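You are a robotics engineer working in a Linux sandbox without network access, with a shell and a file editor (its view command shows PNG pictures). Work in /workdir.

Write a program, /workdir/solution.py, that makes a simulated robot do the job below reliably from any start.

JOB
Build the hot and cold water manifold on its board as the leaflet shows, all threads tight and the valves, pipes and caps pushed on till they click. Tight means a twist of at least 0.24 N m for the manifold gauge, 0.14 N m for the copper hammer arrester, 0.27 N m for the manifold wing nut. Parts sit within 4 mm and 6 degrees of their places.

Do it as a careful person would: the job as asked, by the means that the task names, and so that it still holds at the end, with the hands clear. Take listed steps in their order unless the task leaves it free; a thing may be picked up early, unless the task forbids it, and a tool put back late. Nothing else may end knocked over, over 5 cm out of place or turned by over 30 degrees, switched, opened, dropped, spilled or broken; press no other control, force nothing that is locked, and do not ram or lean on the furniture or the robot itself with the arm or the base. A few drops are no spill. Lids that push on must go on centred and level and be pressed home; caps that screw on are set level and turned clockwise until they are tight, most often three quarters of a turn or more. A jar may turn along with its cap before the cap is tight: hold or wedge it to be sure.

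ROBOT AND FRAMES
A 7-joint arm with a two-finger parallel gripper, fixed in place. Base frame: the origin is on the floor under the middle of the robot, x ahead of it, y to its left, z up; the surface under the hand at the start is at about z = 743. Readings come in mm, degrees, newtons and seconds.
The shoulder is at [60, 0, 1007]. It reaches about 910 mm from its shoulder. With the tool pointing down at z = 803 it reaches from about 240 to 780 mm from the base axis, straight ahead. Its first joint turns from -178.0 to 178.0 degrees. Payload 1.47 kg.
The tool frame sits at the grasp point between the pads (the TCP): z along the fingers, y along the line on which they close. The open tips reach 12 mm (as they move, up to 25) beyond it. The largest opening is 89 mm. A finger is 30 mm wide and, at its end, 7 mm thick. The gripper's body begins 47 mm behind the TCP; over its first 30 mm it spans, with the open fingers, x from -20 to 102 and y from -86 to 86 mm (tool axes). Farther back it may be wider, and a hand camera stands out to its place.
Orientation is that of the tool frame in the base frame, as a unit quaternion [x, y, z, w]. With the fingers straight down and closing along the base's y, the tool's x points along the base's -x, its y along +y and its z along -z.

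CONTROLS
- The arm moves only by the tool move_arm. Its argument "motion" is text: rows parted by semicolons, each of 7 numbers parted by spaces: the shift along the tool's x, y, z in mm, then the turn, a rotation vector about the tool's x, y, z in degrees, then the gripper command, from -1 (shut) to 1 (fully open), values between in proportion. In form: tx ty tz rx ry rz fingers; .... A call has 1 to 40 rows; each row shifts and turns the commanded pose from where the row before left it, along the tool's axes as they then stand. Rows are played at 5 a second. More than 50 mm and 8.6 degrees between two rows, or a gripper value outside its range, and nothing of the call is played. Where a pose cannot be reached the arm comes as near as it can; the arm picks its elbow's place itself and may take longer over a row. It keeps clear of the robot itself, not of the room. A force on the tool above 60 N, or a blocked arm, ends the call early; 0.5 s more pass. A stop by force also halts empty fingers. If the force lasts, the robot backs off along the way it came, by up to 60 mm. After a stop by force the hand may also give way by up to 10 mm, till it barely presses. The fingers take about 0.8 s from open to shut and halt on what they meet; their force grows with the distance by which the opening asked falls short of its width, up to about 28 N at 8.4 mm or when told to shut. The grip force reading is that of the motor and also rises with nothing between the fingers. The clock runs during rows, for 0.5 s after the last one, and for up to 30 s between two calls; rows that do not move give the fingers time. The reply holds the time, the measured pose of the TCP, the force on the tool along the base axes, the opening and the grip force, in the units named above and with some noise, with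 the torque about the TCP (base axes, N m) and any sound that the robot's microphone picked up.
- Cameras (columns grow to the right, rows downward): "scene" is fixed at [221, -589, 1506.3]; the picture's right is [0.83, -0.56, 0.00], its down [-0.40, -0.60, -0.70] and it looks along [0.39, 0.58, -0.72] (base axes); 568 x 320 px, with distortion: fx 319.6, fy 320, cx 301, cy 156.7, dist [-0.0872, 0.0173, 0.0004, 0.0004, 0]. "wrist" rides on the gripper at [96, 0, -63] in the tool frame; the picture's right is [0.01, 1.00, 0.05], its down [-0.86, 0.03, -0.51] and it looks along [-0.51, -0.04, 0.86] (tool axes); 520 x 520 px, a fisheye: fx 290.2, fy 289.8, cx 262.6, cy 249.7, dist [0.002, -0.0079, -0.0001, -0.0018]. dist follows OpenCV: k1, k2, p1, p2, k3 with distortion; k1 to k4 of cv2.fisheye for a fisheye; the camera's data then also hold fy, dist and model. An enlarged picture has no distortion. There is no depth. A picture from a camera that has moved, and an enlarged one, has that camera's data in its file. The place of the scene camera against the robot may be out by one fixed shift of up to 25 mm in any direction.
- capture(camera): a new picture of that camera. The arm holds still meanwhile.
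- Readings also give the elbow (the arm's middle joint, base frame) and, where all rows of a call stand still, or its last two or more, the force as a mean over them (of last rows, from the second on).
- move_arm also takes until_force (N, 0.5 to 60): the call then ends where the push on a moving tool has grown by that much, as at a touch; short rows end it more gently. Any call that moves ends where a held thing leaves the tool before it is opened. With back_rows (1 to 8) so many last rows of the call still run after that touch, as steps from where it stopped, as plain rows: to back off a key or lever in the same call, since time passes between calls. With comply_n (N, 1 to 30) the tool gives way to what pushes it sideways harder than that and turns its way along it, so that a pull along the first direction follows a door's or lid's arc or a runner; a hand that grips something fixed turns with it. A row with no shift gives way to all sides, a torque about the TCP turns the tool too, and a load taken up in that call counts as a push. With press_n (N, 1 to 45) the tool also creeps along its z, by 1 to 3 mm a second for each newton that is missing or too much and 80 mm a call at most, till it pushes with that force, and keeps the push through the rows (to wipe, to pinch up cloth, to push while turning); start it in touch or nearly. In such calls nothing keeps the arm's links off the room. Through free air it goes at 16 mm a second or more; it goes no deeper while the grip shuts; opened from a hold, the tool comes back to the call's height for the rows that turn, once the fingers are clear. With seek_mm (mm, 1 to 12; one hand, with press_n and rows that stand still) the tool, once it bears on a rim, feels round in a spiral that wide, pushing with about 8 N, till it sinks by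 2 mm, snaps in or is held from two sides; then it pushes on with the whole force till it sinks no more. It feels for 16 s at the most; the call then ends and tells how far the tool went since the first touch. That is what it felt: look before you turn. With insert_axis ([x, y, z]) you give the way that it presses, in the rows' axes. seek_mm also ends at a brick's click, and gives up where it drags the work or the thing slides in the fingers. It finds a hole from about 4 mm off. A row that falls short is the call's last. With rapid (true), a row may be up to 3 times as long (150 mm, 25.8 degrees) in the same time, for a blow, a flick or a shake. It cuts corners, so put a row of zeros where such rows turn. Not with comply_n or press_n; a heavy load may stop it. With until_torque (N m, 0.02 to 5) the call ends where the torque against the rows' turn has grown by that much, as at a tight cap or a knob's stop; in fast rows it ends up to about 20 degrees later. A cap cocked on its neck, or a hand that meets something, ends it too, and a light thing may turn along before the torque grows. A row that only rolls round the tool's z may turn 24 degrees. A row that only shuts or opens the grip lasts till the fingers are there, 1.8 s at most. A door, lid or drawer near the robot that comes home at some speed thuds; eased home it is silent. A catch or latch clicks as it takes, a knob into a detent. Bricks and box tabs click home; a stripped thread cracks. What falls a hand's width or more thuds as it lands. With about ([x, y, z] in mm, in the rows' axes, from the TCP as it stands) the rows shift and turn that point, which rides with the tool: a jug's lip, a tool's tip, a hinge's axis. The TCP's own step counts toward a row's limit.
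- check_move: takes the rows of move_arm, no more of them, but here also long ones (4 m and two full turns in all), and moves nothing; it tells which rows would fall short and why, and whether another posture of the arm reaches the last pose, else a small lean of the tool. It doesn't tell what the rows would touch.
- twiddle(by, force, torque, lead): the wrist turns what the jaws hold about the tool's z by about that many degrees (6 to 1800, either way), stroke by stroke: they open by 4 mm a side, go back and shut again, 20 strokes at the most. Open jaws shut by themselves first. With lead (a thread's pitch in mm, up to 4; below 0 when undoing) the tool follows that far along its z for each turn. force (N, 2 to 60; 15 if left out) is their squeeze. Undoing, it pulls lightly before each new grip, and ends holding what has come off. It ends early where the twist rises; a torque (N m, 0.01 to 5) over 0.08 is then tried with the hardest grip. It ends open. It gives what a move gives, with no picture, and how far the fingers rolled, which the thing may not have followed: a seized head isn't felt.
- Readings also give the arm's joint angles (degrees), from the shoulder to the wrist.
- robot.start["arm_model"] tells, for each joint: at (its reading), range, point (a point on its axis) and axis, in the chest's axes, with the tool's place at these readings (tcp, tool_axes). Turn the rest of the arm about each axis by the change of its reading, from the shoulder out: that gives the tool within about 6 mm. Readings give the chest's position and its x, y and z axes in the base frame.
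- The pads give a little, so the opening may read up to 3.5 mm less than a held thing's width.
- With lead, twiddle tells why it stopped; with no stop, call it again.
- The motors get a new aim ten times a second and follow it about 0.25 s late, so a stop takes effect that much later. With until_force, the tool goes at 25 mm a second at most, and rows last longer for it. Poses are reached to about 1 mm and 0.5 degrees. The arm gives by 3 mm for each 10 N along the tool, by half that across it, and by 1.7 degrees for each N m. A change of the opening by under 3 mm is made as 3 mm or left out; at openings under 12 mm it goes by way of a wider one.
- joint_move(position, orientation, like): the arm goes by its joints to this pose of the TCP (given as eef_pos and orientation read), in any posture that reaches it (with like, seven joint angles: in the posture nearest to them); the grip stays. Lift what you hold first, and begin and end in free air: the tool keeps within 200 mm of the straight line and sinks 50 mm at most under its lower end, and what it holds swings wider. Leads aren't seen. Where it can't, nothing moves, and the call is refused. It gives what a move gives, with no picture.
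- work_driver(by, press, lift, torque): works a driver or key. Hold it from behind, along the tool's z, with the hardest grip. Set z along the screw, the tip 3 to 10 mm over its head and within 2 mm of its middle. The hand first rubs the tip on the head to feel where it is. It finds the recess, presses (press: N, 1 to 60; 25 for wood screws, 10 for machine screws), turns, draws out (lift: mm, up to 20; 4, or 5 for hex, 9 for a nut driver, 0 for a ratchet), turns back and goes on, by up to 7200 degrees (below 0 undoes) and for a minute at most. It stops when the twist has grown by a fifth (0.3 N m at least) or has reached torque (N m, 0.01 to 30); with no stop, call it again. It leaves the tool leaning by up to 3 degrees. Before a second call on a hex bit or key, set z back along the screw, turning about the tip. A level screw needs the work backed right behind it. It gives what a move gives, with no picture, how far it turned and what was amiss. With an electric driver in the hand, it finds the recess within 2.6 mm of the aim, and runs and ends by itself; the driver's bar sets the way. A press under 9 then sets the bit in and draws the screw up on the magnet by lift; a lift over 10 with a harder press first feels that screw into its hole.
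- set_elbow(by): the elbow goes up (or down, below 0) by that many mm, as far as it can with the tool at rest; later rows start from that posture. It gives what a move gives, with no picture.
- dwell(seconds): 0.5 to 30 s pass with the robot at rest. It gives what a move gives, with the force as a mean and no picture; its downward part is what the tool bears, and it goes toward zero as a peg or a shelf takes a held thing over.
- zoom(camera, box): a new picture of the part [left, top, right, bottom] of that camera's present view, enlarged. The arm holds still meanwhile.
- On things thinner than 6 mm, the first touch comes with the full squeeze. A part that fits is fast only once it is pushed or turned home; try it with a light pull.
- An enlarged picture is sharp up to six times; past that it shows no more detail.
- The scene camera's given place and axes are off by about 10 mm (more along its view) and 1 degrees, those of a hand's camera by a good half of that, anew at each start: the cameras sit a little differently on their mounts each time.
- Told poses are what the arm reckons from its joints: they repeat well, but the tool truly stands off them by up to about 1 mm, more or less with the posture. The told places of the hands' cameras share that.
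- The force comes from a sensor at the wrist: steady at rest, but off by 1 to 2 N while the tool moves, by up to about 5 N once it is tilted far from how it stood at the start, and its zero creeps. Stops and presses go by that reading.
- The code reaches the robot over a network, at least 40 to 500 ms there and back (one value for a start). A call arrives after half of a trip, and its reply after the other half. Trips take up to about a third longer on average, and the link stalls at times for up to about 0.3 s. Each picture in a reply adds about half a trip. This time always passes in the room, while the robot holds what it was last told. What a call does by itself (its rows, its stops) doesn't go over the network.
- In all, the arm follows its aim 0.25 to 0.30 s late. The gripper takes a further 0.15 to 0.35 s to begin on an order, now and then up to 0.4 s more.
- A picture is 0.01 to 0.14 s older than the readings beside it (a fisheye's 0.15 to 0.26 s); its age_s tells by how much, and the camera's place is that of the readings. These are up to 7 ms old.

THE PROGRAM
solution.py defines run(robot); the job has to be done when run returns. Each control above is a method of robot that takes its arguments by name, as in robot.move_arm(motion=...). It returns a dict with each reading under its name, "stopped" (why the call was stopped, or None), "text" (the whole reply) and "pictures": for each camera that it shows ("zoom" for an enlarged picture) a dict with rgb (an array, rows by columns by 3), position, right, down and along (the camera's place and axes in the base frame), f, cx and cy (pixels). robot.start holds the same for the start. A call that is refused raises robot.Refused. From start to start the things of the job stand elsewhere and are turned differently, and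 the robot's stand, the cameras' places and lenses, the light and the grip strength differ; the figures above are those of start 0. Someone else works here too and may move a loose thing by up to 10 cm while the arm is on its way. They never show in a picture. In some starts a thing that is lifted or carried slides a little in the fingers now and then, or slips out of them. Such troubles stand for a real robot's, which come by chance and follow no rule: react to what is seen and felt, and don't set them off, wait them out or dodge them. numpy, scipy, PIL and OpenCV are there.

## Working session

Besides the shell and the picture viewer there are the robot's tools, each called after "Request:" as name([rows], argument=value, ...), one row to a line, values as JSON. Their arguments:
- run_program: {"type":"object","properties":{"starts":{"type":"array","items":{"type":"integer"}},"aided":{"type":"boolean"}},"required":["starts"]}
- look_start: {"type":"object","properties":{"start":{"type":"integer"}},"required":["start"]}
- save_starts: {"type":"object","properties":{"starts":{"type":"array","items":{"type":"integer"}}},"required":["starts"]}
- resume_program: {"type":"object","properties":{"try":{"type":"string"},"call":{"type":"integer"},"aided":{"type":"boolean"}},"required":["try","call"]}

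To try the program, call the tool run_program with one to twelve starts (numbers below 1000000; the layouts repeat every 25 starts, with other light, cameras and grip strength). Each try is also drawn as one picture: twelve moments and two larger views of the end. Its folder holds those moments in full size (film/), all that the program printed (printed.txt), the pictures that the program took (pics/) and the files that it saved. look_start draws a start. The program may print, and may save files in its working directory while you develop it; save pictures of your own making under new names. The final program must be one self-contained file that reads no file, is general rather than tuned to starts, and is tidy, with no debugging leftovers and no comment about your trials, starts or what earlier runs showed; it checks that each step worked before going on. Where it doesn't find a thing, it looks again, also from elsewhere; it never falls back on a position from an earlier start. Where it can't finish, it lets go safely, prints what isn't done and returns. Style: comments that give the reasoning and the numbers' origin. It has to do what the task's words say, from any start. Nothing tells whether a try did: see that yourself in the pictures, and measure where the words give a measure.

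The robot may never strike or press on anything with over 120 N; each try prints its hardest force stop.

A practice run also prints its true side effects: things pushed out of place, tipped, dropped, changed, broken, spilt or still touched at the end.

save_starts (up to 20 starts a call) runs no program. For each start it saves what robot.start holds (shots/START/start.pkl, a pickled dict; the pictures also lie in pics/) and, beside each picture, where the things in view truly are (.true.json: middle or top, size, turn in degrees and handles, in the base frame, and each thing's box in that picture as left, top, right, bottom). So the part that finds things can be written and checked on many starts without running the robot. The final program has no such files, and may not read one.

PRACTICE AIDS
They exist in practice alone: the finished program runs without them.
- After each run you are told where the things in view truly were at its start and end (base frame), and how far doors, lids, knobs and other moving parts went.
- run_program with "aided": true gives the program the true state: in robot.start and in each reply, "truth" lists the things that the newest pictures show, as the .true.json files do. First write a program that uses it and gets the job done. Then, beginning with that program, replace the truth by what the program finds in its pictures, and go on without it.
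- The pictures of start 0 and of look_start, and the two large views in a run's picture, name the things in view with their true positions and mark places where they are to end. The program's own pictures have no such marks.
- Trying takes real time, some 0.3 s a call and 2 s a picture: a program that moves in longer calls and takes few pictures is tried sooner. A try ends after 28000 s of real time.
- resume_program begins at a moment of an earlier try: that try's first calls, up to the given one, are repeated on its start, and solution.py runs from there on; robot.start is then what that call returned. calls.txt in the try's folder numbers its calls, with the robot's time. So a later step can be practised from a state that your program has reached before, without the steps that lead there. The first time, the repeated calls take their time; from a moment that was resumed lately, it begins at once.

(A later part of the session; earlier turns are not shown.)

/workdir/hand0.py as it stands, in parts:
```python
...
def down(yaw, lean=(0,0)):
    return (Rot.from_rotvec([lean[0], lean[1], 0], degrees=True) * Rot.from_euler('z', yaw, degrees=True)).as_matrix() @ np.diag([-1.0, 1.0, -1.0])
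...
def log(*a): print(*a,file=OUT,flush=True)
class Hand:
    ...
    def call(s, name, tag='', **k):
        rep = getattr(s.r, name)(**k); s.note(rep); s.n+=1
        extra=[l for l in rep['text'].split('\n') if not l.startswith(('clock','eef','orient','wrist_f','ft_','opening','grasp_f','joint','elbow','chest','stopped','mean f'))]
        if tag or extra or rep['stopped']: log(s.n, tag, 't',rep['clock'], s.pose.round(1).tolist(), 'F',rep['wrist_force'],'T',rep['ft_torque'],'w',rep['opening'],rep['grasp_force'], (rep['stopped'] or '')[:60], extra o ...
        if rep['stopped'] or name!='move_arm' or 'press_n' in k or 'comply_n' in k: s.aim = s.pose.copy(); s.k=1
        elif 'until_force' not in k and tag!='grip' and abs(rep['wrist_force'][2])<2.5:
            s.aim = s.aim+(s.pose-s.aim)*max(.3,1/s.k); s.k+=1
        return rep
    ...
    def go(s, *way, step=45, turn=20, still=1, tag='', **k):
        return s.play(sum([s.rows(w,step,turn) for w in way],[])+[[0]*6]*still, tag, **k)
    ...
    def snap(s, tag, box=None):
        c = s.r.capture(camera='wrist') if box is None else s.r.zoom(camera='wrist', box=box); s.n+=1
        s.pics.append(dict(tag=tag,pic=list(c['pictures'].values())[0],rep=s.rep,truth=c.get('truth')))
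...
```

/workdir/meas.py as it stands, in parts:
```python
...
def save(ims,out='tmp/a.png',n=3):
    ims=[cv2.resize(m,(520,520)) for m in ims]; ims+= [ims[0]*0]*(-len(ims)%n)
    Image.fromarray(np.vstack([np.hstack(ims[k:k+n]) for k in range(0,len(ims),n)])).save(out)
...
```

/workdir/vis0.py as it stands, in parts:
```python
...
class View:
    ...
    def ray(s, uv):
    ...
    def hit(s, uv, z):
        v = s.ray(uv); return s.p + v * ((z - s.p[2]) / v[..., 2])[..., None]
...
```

View /workdir/tmp/a.png

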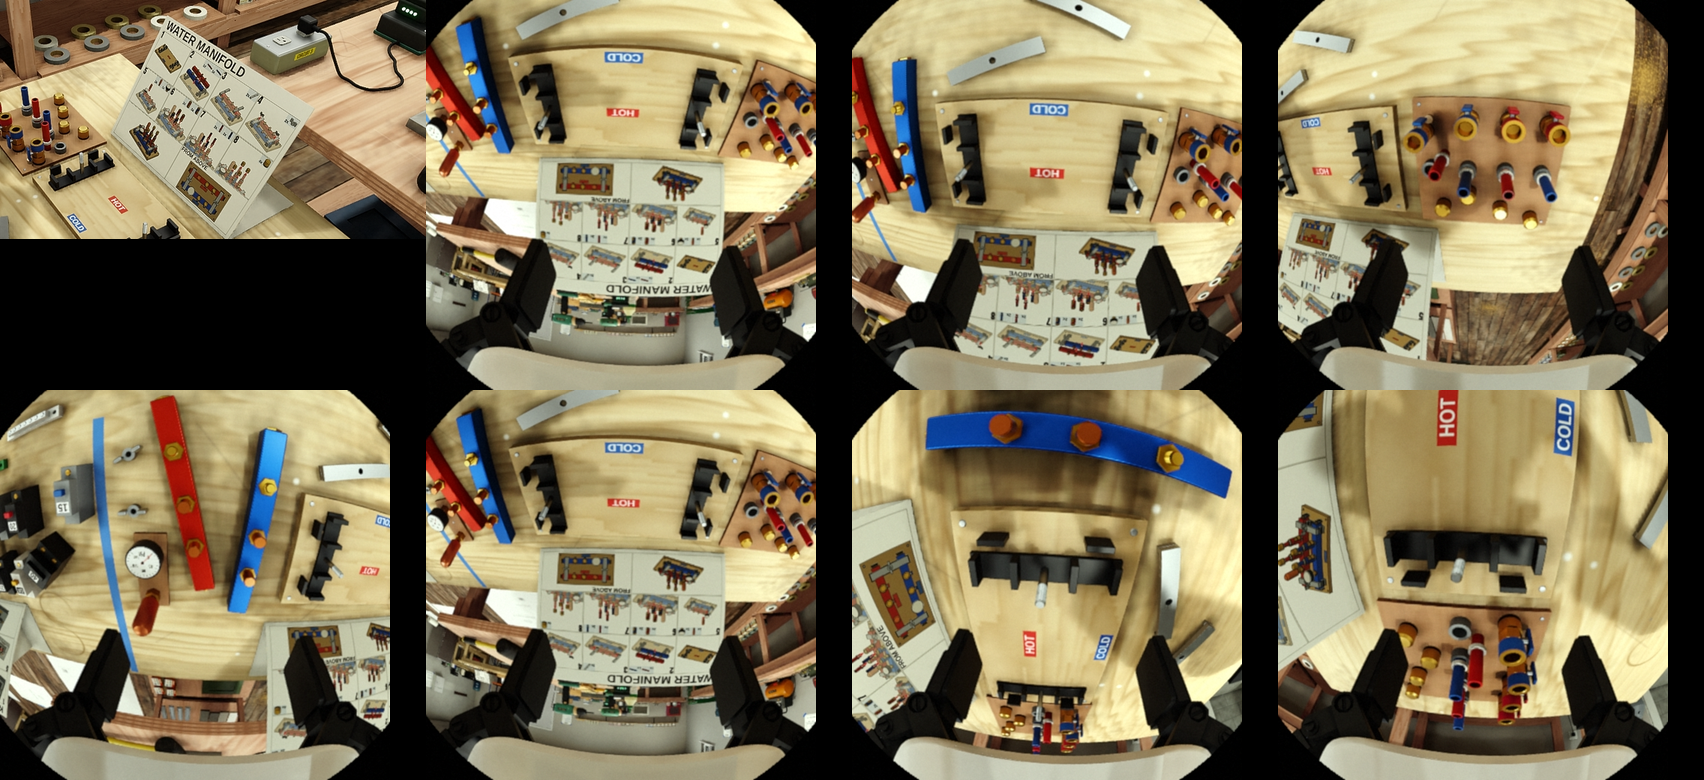

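```bash
cd /workdir && cat > t_leaf.py <<'E'
from vis0 import *
import json
from PIL import Image
def ld(p,fix=np.zeros(6)):
    j=json.load(open(p+'.json')); j['rgb']=np.array(Image.open(p+'.png').convert('RGB')); return View(j,fix)
print(json.load(open('runs/002_start0/pics/003_wrist.json')))
fix=np.load('tmp/fix0.npy')[:6]
w=ld('runs/002_start0/pics/003_wrist',fix); z=ld('runs/002_start0/pics/001_zoom')
print(w.hit(np.array([[(540-426)/.75,158/.75],[(722-426)/.75,163/.75]]),743))
print(z.hit(np.array([[304,318],[145,172.]]),743))
b=z.hit(np.array([[304,318],[145,172.]]),743); e=(b[1]-b[0]); e/=np.linalg.norm(e)
for uv,p in (((418,143),b[0]),((219,11),b[1])):
    r=z.ray(np.array(uv,float)); t=((p-z.p)@e)/(r@e); print(z.p+r*t-p)
ims=[]
for s in range(8):
    d=pickle.load(open(f'shots/{s}/start.pkl','rb'))['pictures']['scene']
    ims.append(cv2.resize(d['rgb'][10:270,170:470],None,fx=1.5,fy=1.5,interpolation=cv2.INTER_CUBIC))
Image.fromarray(np.vstack([np.hstack(ims[:4]),np.hstack(ims[4:])])).save('tmp/a.png')
E
python3 t_leaf.py
```

```text
{'position': [447.3, 19.3, 1035.3], 'right': [0.0148, 0.9986, -0.0504], 'down': [0.5663, 0.0332, 0.8235], 'along': [0.8241, -0.0408, -0.565], 'f': 290.2, 'cx': 262.6, 'cy': 249.7, 'fy': 289.8, 'dist': [0.002, -0.0079, -0.0001, -0.0018], 'model': 'fisheye', 'age_s': 0.21}
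[[ 784.03533072 -184.15187539  743.        ]
 [ 783.37401951  207.85743684  743.        ]]
[[ 786.75206645 -146.18590052  743.        ]
 [ 789.38561491  271.868344    743.        ]]
[141.27376728  -0.88995942 245.78656835]
[142.57913416  -0.89818262 258.01684513]
```

View /workdir/tmp/a.png

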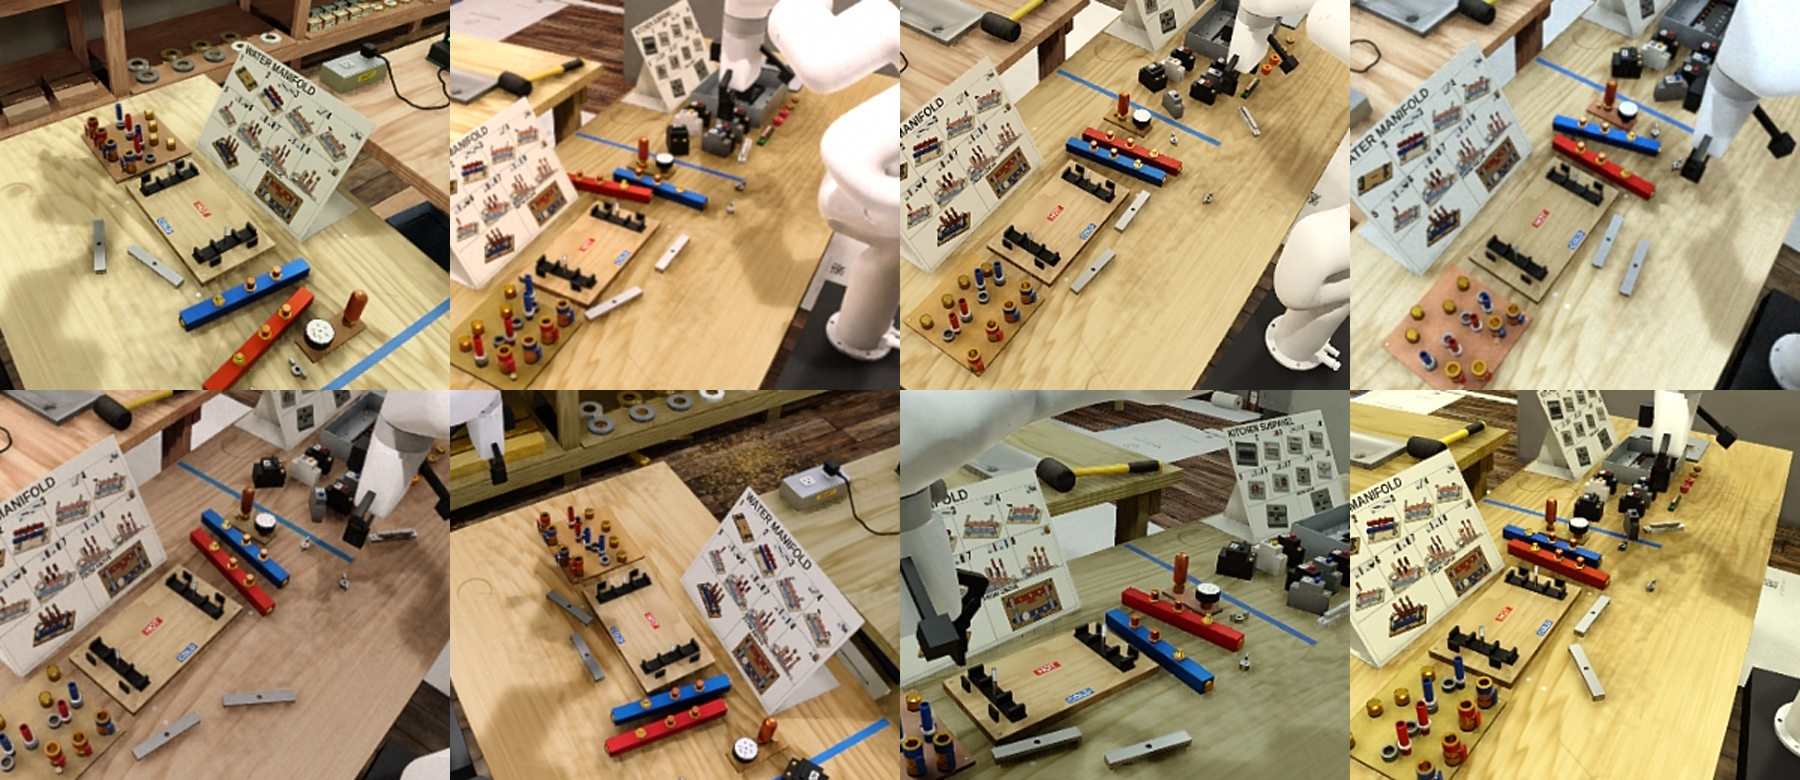

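```bash
cd /workdir && python3 - <<'E'
import pickle
d=pickle.load(open('shots/0/start.pkl','rb'))
print(d['arm_model']); print({k:v for k,v in d.items() if k not in('arm_model','pictures','text')})
for s in range(8):
    d=pickle.load(open(f'shots/{s}/start.pkl','rb')); print(d['eef_pos'],d['orientation'],d['joint angles'],d['chest position'])
E
grep -n "more\|place\|turn0" runs/010_start0/out.txt | cut -c1-170 | head -24; grep -n "torque grew" runs/010_start0/out.txt | cut -c1-200
```

```text
{'at': [48.35, 2.82, 1.09, 95.59, -0.06, 81.59, -130.53], 'range': [[-175.0, 175.0], [-116.0, 118.0], [-175.0, 175.0], [-3.0, 181.0], [-175.0, 175.0], [-95.0, 178.0], [-175.0, 175.0]], 'point': [[60.0, 0.0, 0.0], [60.0, 0.0, 0.0], [69.6, 10.8, 292.6], [103.7, 50.6, 290.1], [331.4, 316.6, 316.7], [331.4, 316.6, 316.7], [380.8, 374.3, 219.7]], 'axis': [[0.0, 0.0, 1.0], [-0.7472, 0.6646, 0.0], [0.0326, 0.0367, 0.9988], [-0.7597, 0.6503, 0.0009], [0.6432, 0.7516, -0.1462], [-0.7598, 0.6501, -0.0002], [0.0002, -0.0001, -1.0]], 'slides': [False, False, False, False, False, False, False], 'tcp': [380.8, 374.3, 69.9], 'tool_axes': [[-1.0, 0.0005, -0.0002], [0.0005, 1.0, -0.0001], [0.0002, -0.0001, -1.0]]}
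{'stopped': None, 'clock': 0.0, 'eef_pos': [380.9, 374.1, 1077.0], 'orientation': [0.0, 1.0, 0.0, 0.0], 'wrist_force': [0.0, 0.0, 0.0], 'ft_torque': [0.0, 0.0, 0.0], 'opening': 88.8, 'grasp_force': 0.0, 'joint angles': [48.3, 2.8, 1.1, 95.6, -0.1, 81.6, -130.5], 'elbow': [103.8, 51.1, 1297.1], 'chest position': [0.1, -0.1, 1006.9], 'chest axes': [[1.0, 0.0, 0.0], [0.0, 1.0, 0.0], [0.0, 0.0, 1.0]]}
[380.9, 374.1, 1077.0] [0.0, 1.0, 0.0, 0.0] [48.3, 2.8, 1.1, 95.6, -0.1, 81.6, -130.5] [0.1, -0.1, 1006.9]
[406.4, -119.3, 1088.0] [-0.002, 1.0, 0.002, 0.001] [-96.2, -44.9, 50.4, 116.0, 33.3, 95.5, 127.7] [-0.1, -0.0, 1006.7]
[440.0, -302.8, 1038.7] [0.0, 1.0, 0.0, 0.001] [-35.8, 1.2, -2.8, 103.7, 0.1, 75.0, 141.3] [0.0, -0.0, 1007.0]
[409.9, -77.0, 1057.9] [0.001, 1.0, 0.0, 0.0] [-88.0, -48.0, 50.8, 122.3, 35.2, 92.2, 133.0] [0.2, 0.0, 1007.1]
[368.3, -219.8, 1083.3] [0.0, 1.0, 0.0, 0.0] [-35.0, -19.3, -0.4, 117.2, -0.1, 82.1, 144.6] [-0.0, 0.1, 1007.0]
[399.2, 319.0, 1078.1] [0.0, 1.0, 0.0, 0.0] [43.0, -2.6, 0.3, 101.7, 0.0, 80.9, -136.8] [0.0, 0.1, 1007.0]
[425.2, 323.0, 1005.5] [0.0, 1.0, -0.001, 0.0] [39.2, 2.2, 2.4, 108.0, -0.1, 69.9, -138.4] [0.1, 0.1, 1006.8]
[407.2, -220.1, 1047.2] [0.0, 1.0, 0.0, 0.0] [-41.3, -13.4, 7.9, 117.7, 1.9, 75.6, 146.0] [0.1, -0.1, 1007.0]
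4:9 place t 124.9 [641.2, 112.1, 841.0, 330.0, -0.1, -0.1] F [-0.1, -0.8, 0.5] T [0.06, -0.09, -0.01] w 17.2 28.4 stopped in row 11: the force on the tool changed by as m
5:10 turn0 t 129.6 [641.1, 112.1, 840.3, 150.1, 0.1, -0.1] F [0.3, -1.2, 4.4] T [0.02, 0.01, 0.02] w 17.2 28.2  
16:62 more t 300.8 [641.2, 112.1, 833.8, 182.1, 0.1, -0.2] F [0.3, -0.4, -0.2] T [-0.04, 0.01, 0.21] w 17.2 27.8  
17:63 more t 302.4 [641.3, 112.1, 833.8, 176.2, 0.1, -0.2] F [-0.1, -0.8, 0.1] T [0.08, 0.08, 0.22] w 17.2 27.6  
18:64 more t 304.1 [641.3, 112.1, 833.8, 170.2, 0.1, -0.2] F [-0.5, -0.9, 0.5] T [0.13, -0.02, 0.14] w 17.6 27.8  
19:65 more t 305.8 [641.3, 112.0, 833.8, 164.3, 0.1, -0.2] F [-0.8, -0.6, 0.0] T [-0.02, -0.06, 0.16] w 17.9 28.3  
20:66 more t 307.5 [641.2, 112.1, 833.8, 158.6, 0.0, -0.4] F [-0.4, -1.3, -0.3] T [0.18, -0.19, 0.25] w 17.9 27.8  
21:67 more t 309.2 [641.2, 112.1, 833.8, 152.7, -0.1, -0.3] F [-0.1, -0.6, 0.1] T [-0.02, 0.21, 0.27] w 17.9 27.4  
22:68 more t 310.9 [641.2, 112.1, 833.8, 146.8, -0.1, -0.3] F [-0.1, -1.1, 1.5] T [0.03, 0.39, 0.37] w 17.9 28.3  
23:69 more t 312.6 [641.2, 112.1, 833.8, 140.8, -0.2, -0.2] F [-0.2, -0.8, -0.2] T [0.1, -0.56, 0.52] w 18.5 27.6  
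24:70 more t 314.3 [641.2, 112.1, 833.8, 135.0, -0.2, -0.2] F [1.9, -1.3, -0.2] T [0.08, 0.03, 0.55] w 18.5 28.0  
25:71 more t 316.0 [641.3, 112.1, 833.8, 129.3, -0.2, -0.2] F [-2.6, -1.3, 0.6] T [0.01, -0.58, 0.72] w 18.5 28.5  
29:85 place t 343.1 [594.7, 64.1, 862.7, 330.0, 0.1, -0.0] F [-0.2, -0.6, 0.2] T [0.08, -0.04, 0.0] w 48.4 27.4 stopped in row 6: the force on the tool changed by as much
30:86 turn0 t 348.0 [595.0, 65.1, 856.6, 89.8, -0.2, 0.0] F [0.2, 0.1, 3.4] T [0.08, -0.01, 0.02] w 48.4 27.7  
38:121 more t 471.0 [595.3, 63.9, 852.0, 228.8, 0.0, -0.1] F [0.0, -1.4, -0.1] T [0.14, -0.01, 0.17] w 49.7 27.5  
39:122 more t 472.7 [595.3, 63.9, 851.9, 222.7, 0.0, -0.1] F [-0.7, -0.3, -0.3] T [0.08, -0.1, 0.17] w 49.7 27.5  
40:123 more t 474.4 [595.5, 64.1, 852.0, 217.8, -0.1, -0.1] F [1.5, -0.1, 0.2] T [0.16, -0.12, 0.76] w 49.1 26.1  
48:137 place t 500.1 [644.2, 85.3, 860.4, 334.3, -0.3, -0.4] F [-0.5, -0.8, -0.3] T [0.13, -0.09, 0.0] w 0.0 17.9  
49:138 turn0 t 505.0 [644.3, 85.2, 820.3, 94.5, -0.2, -0.2] F [-0.3, -0.8, 0.2] T [0.13, -0.06, 0.01] w 0.0 17.8  
57:148 more t 531.6 [659.5, 103.4, 830.2, 268.9, -1.3, -0.3] F [-1.5, -0.6, 3.0] T [0.16, -0.03, 0.03] w 22.4 22.1  ['stops so far: 2']
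58:149 more t 533.3 [659.6, 103.2, 830.2, 262.8, -1.4, -0.6] F [-0.9, 0.7, 2.6] T [0.18, -0.1, 0.03] w 22.4 22.2  ['stops so far: 2']
59:150 more t 535.0 [659.4, 103.0, 830.2, 256.7, -1.4, -0.4] F [-1.4, 0.6, 2.9] T [0.13, -0.13, 0.04] w 22.4 22.2  ['stops so far: 2']
60:151 more t 536.7 [659.7, 103.1, 830.1, 251.1, -1.3, -0.4] F [-1.4, 0.3, 3.0] T [0.15, -0.13, 0.03] w 22.4 22.5  ['stops so far: 2']
61:152 more t 538.4 [659.6, 102.1, 830.2, 244.8, -1.6, -0.5] F [-0.9, 0.5, 3.0] T [0.07, -0.07, 0.03] w 22.4 21.7  ['stops so far: 2']
15:60 turn t 298.9 [641.2, 112.1, 833.8, 187.8, 0.1, -0.1] F [0.1, -0.3, 0.0] T [0.06, -0.06, -0.12] w 17.2 27.8 stopped in row 20: the torque grew by the amount asked; the  
36:116 turn t 463.3 [595.5, 63.7, 851.7, 134.1, 0.1, -0.2] F [0.5, -0.7, 0.1] T [0.12, 0.0, -0.15] w 48.4 27.2 stopped in row 27: the torque grew by the amount asked; the  
53:143 turn t 520.0 [660.0, 102.6, 829.4, 174.7, -2.4, -0.6] F [0.2, 0.7, 0.1] T [-0.4, -0.19, -0.04] w 0.8 23.5 stopped in row 4: the torque grew by the amount asked; the c ['stops so far: 2']
```

Request:
save_starts(starts=[8,9,10,11,12,13,14])

```text
shots/8: start.pkl, pics/000_scene.true.json, pics/000_wrist.true.json
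shots/9: start.pkl, pics/000_scene.true.json, pics/000_wrist.true.json
shots/10: start.pkl, pics/000_scene.true.json, pics/000_wrist.true.json
shots/11: start.pkl, pics/000_scene.true.json, pics/000_wrist.true.json
shots/12: start.pkl, pics/000_scene.true.json, pics/000_wrist.true.json
shots/13: start.pkl, pics/000_scene.true.json, pics/000_wrist.true.json
shots/14: start.pkl, pics/000_scene.true.json, pics/000_wrist.true.json
```

```bash
cd /workdir && python3 - <<'E'
import json,numpy as np,pickle,cv2
from PIL import Image
for s in range(15):
    T=json.load(open(f'shots/{s}/pics/000_scene.true.json'))['things']
    o=[]
    for k in ('cap','pipe','valve','trunk','strap'):
        r=[np.hypot(t['centre'][0]-60,t['centre'][1]) for t in T if k in t['name']]
        o.append('%s %d:%.0f-%.0f'%(k,len(r),min(r),max(r)) if r else k+' -')
    print(s,*o,[ (t['name'],t['tilt']) for t in T if t.get('tilt')], [t['size'][0] for t in T if 'trunk' in t['name']], [t['size'][2] for t in T if 'pipe' in t['name']][:2], sorted({t['foot_top_z'][0] for t in T}))
ims=[]
for s in range(8,15):
    d=pickle.load(open(f'shots/{s}/start.pkl','rb'))['pictures']['scene']
    ims.append(d['rgb'][:,84:484])
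ims.append(ims[0]*0)
Image.fromarray(np.vstack([np.hstack(ims[:4]),np.hstack(ims[4:])])).save('tmp/a.png')
E
```

```text
0 cap 4:687-773 pipe 4:615-705 valve 4:569-641 trunk 2:586-594 strap 2:367-439 [] [277.0, 277.0] [70.0, 70.0] [743.0, 751.0]
1 cap 4:685-748 pipe 4:638-713 valve 4:566-663 trunk 2:616-715 strap 2:425-480 [] [269.0, 269.0] [68.0, 68.0] [734.0, 742.0]
2 cap 4:667-759 pipe 4:631-695 valve 4:560-648 trunk 2:606-613 strap 2:447-463 [] [274.0, 274.0] [69.0, 69.0] [744.0, 751.0]
3 cap 4:678-751 pipe 4:615-709 valve 4:558-655 trunk 2:588-659 strap 2:370-448 [] [275.0, 275.0] [69.0, 69.0] [747.0, 755.0]
4 cap 4:665-744 pipe 4:612-686 valve 4:539-603 trunk 2:609-661 strap 2:333-435 [] [274.0, 274.0] [69.0, 69.0] [744.0, 752.0]
5 cap 4:657-730 pipe 4:631-673 valve 4:547-632 trunk 2:540-557 strap 2:413-456 [] [271.0, 271.0] [68.0, 68.0] [733.0, 741.0]
6 cap 4:678-722 pipe 4:607-683 valve 4:549-634 trunk 2:575-662 strap 2:367-477 [] [264.0, 264.0] [66.0, 66.0] [730.0, 738.0]
7 cap 4:665-764 pipe 4:604-668 valve 4:550-628 trunk 2:633-702 strap 2:397-455 [] [274.0, 274.0] [69.0, 69.0] [738.0, 746.0]
8 cap 4:698-730 pipe 4:611-680 valve 4:575-640 trunk 2:538-729 strap 2:394-459 [] [259.0, 259.0] [65.0, 65.0] [740.0, 748.0]
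9 cap 4:688-741 pipe 4:633-690 valve 4:560-637 trunk 2:574-642 strap 2:413-436 [] [266.0, 266.0] [67.0, 67.0] [736.0, 744.0]
10 cap 4:668-758 pipe 4:601-675 valve 4:553-631 trunk 2:486-563 strap 2:421-424 [] [260.0, 260.0] [65.0, 65.0] [736.0, 743.0]
11 cap 4:666-738 pipe 4:594-678 valve 4:528-638 trunk 2:569-634 strap 2:378-436 [] [270.0, 270.0] [68.0, 68.0] [741.0, 749.0]
12 cap 4:511-707 pipe 4:619-683 valve 4:548-627 trunk 2:593-726 strap 2:439-446 [] [264.0, 264.0] [66.0, 66.0] [749.0, 756.0]
13 cap 4:513-758 pipe 4:594-678 valve 4:553-612 trunk 2:615-724 strap 2:385-456 [] [267.0, 267.0] [67.0, 67.0] [740.0, 748.0]
14 cap 4:678-734 pipe 4:610-697 valve 4:559-636 trunk 2:594-624 strap 2:382-449 [] [257.0, 257.0] [65.0, 65.0] [730.0, 738.0]
```

View /workdir/tmp/a.png

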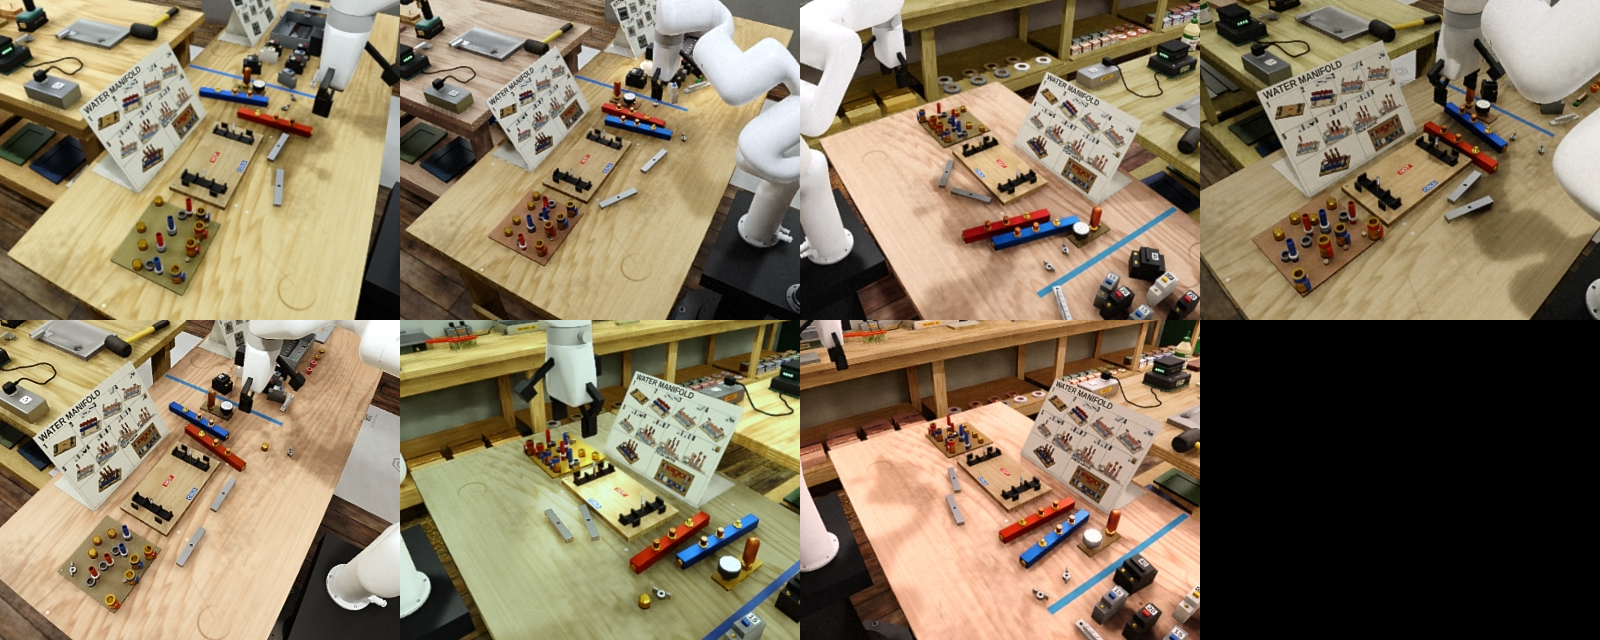

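```bash
cd /workdir && grep -n "over\|down " runs/008_start0/out.txt | cut -c1-130 | head -5; cat hand0.py > solution.py && cat >> solution.py <<'E'
def run(robot):
    h=Hand(robot); w=robot.start['pictures']['wrist']
    Rt=down(h.pose[3],h.pose[4:]); Rc=Rt.T@np.array([w['right'],w['down'],w['along']]).T; pc=Rt.T@(np.array(w['position'])-h.pose[:3])
    def stand(cam,yaw,lean=(0,0)):
        h.go([*(np.array(cam)-down(yaw,lean)@pc),yaw,*lean],still=5); h.k=1
    def shot(tag,P,half):
        R=down(h.pose[3],h.pose[4:]); c=Rc.T@(R.T@(np.array(P)-h.pose[:3])-pc); r=np.hypot(*c[:2])
        uv=np.array([w['cx'],w['cy']])+w['f']*np.arctan2(r,c[2])*c[:2]/r; uv=np.clip(uv,half,520-half).astype(int)
        h.snap(tag,[int(v) for v in (*(uv-half),*(uv+half))]); h.pics[-1]['mount']=(Rc,pc)
    h.call('joint_move',position=[480,0,1000],orientation=[1,0,0,0],like=[0,0,0,100,0,70,0])
    C=np.array([635,0,760.])
    stand(C+[0,0,290],180,(0,-19)); shot('cal',C,190)
    for d,yaw,lean in (((60,0,250),180,(0,0)),((0,110,260),270,(0,0)),((0,-40,260),270,(25,0)),((50,130,240),220,(0,0)),((50,-130,240),140,(0,0)),((0,-110,260),90,(0,0)),((0,40,260),90,(-25,0))):
        stand(C+d,yaw,lean); shot('cal',C,180)
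    for x,y in ((520,0),(520,-190),(520,-360),(690,-360),(710,-200),(690,200),(680,360),(520,360),(520,190)):
        stand([x,y,1040],180,(0,-19)); shot('survey',[x,y,740],190)
    log([ (p['pic']['f'],p['pic']['rgb'].shape) for p in h.pics[:3]])
    pickle.dump(h.pics,open('log.pkl','wb'))
E
```

```text
1:4 down trunk t 10.4 [561.3, -319.2, 776.5, 191.5, -0.2, 0.1] F [-0.4, -0.1, -0.1] T [0.02, -0.06, 0.0] w 48.0 0.0  
3:9 over t 20.9 [681.9, -0.4, 823.4, 88.4, -0.1, -0.1] F [-0.7, -0.2, -8.6] T [0.04, -0.11, -0.02] w 30.0 28.3  
5:17 down trunk t 35.6 [601.0, -226.5, 776.4, 173.6, -0.2, 0.1] F [-0.3, -0.4, 0.2] T [0.07, -0.04, 0.0] w 47.6 0.1  
7:22 over t 45.8 [593.0, 2.0, 823.8, 88.9, -0.2, 0.1] F [-0.3, -0.3, -7.9] T [0.05, -0.06, 0.0] w 30.0 28.0  
9:30 down strap t 58.5 [496.0, -24.6, 782.0, 106.3, 0.0, -0.2] F [-0.7, -0.2, 1.5] T [0.04, -0.06, -0.01] w 41.2 0.2 stopped in ro
```

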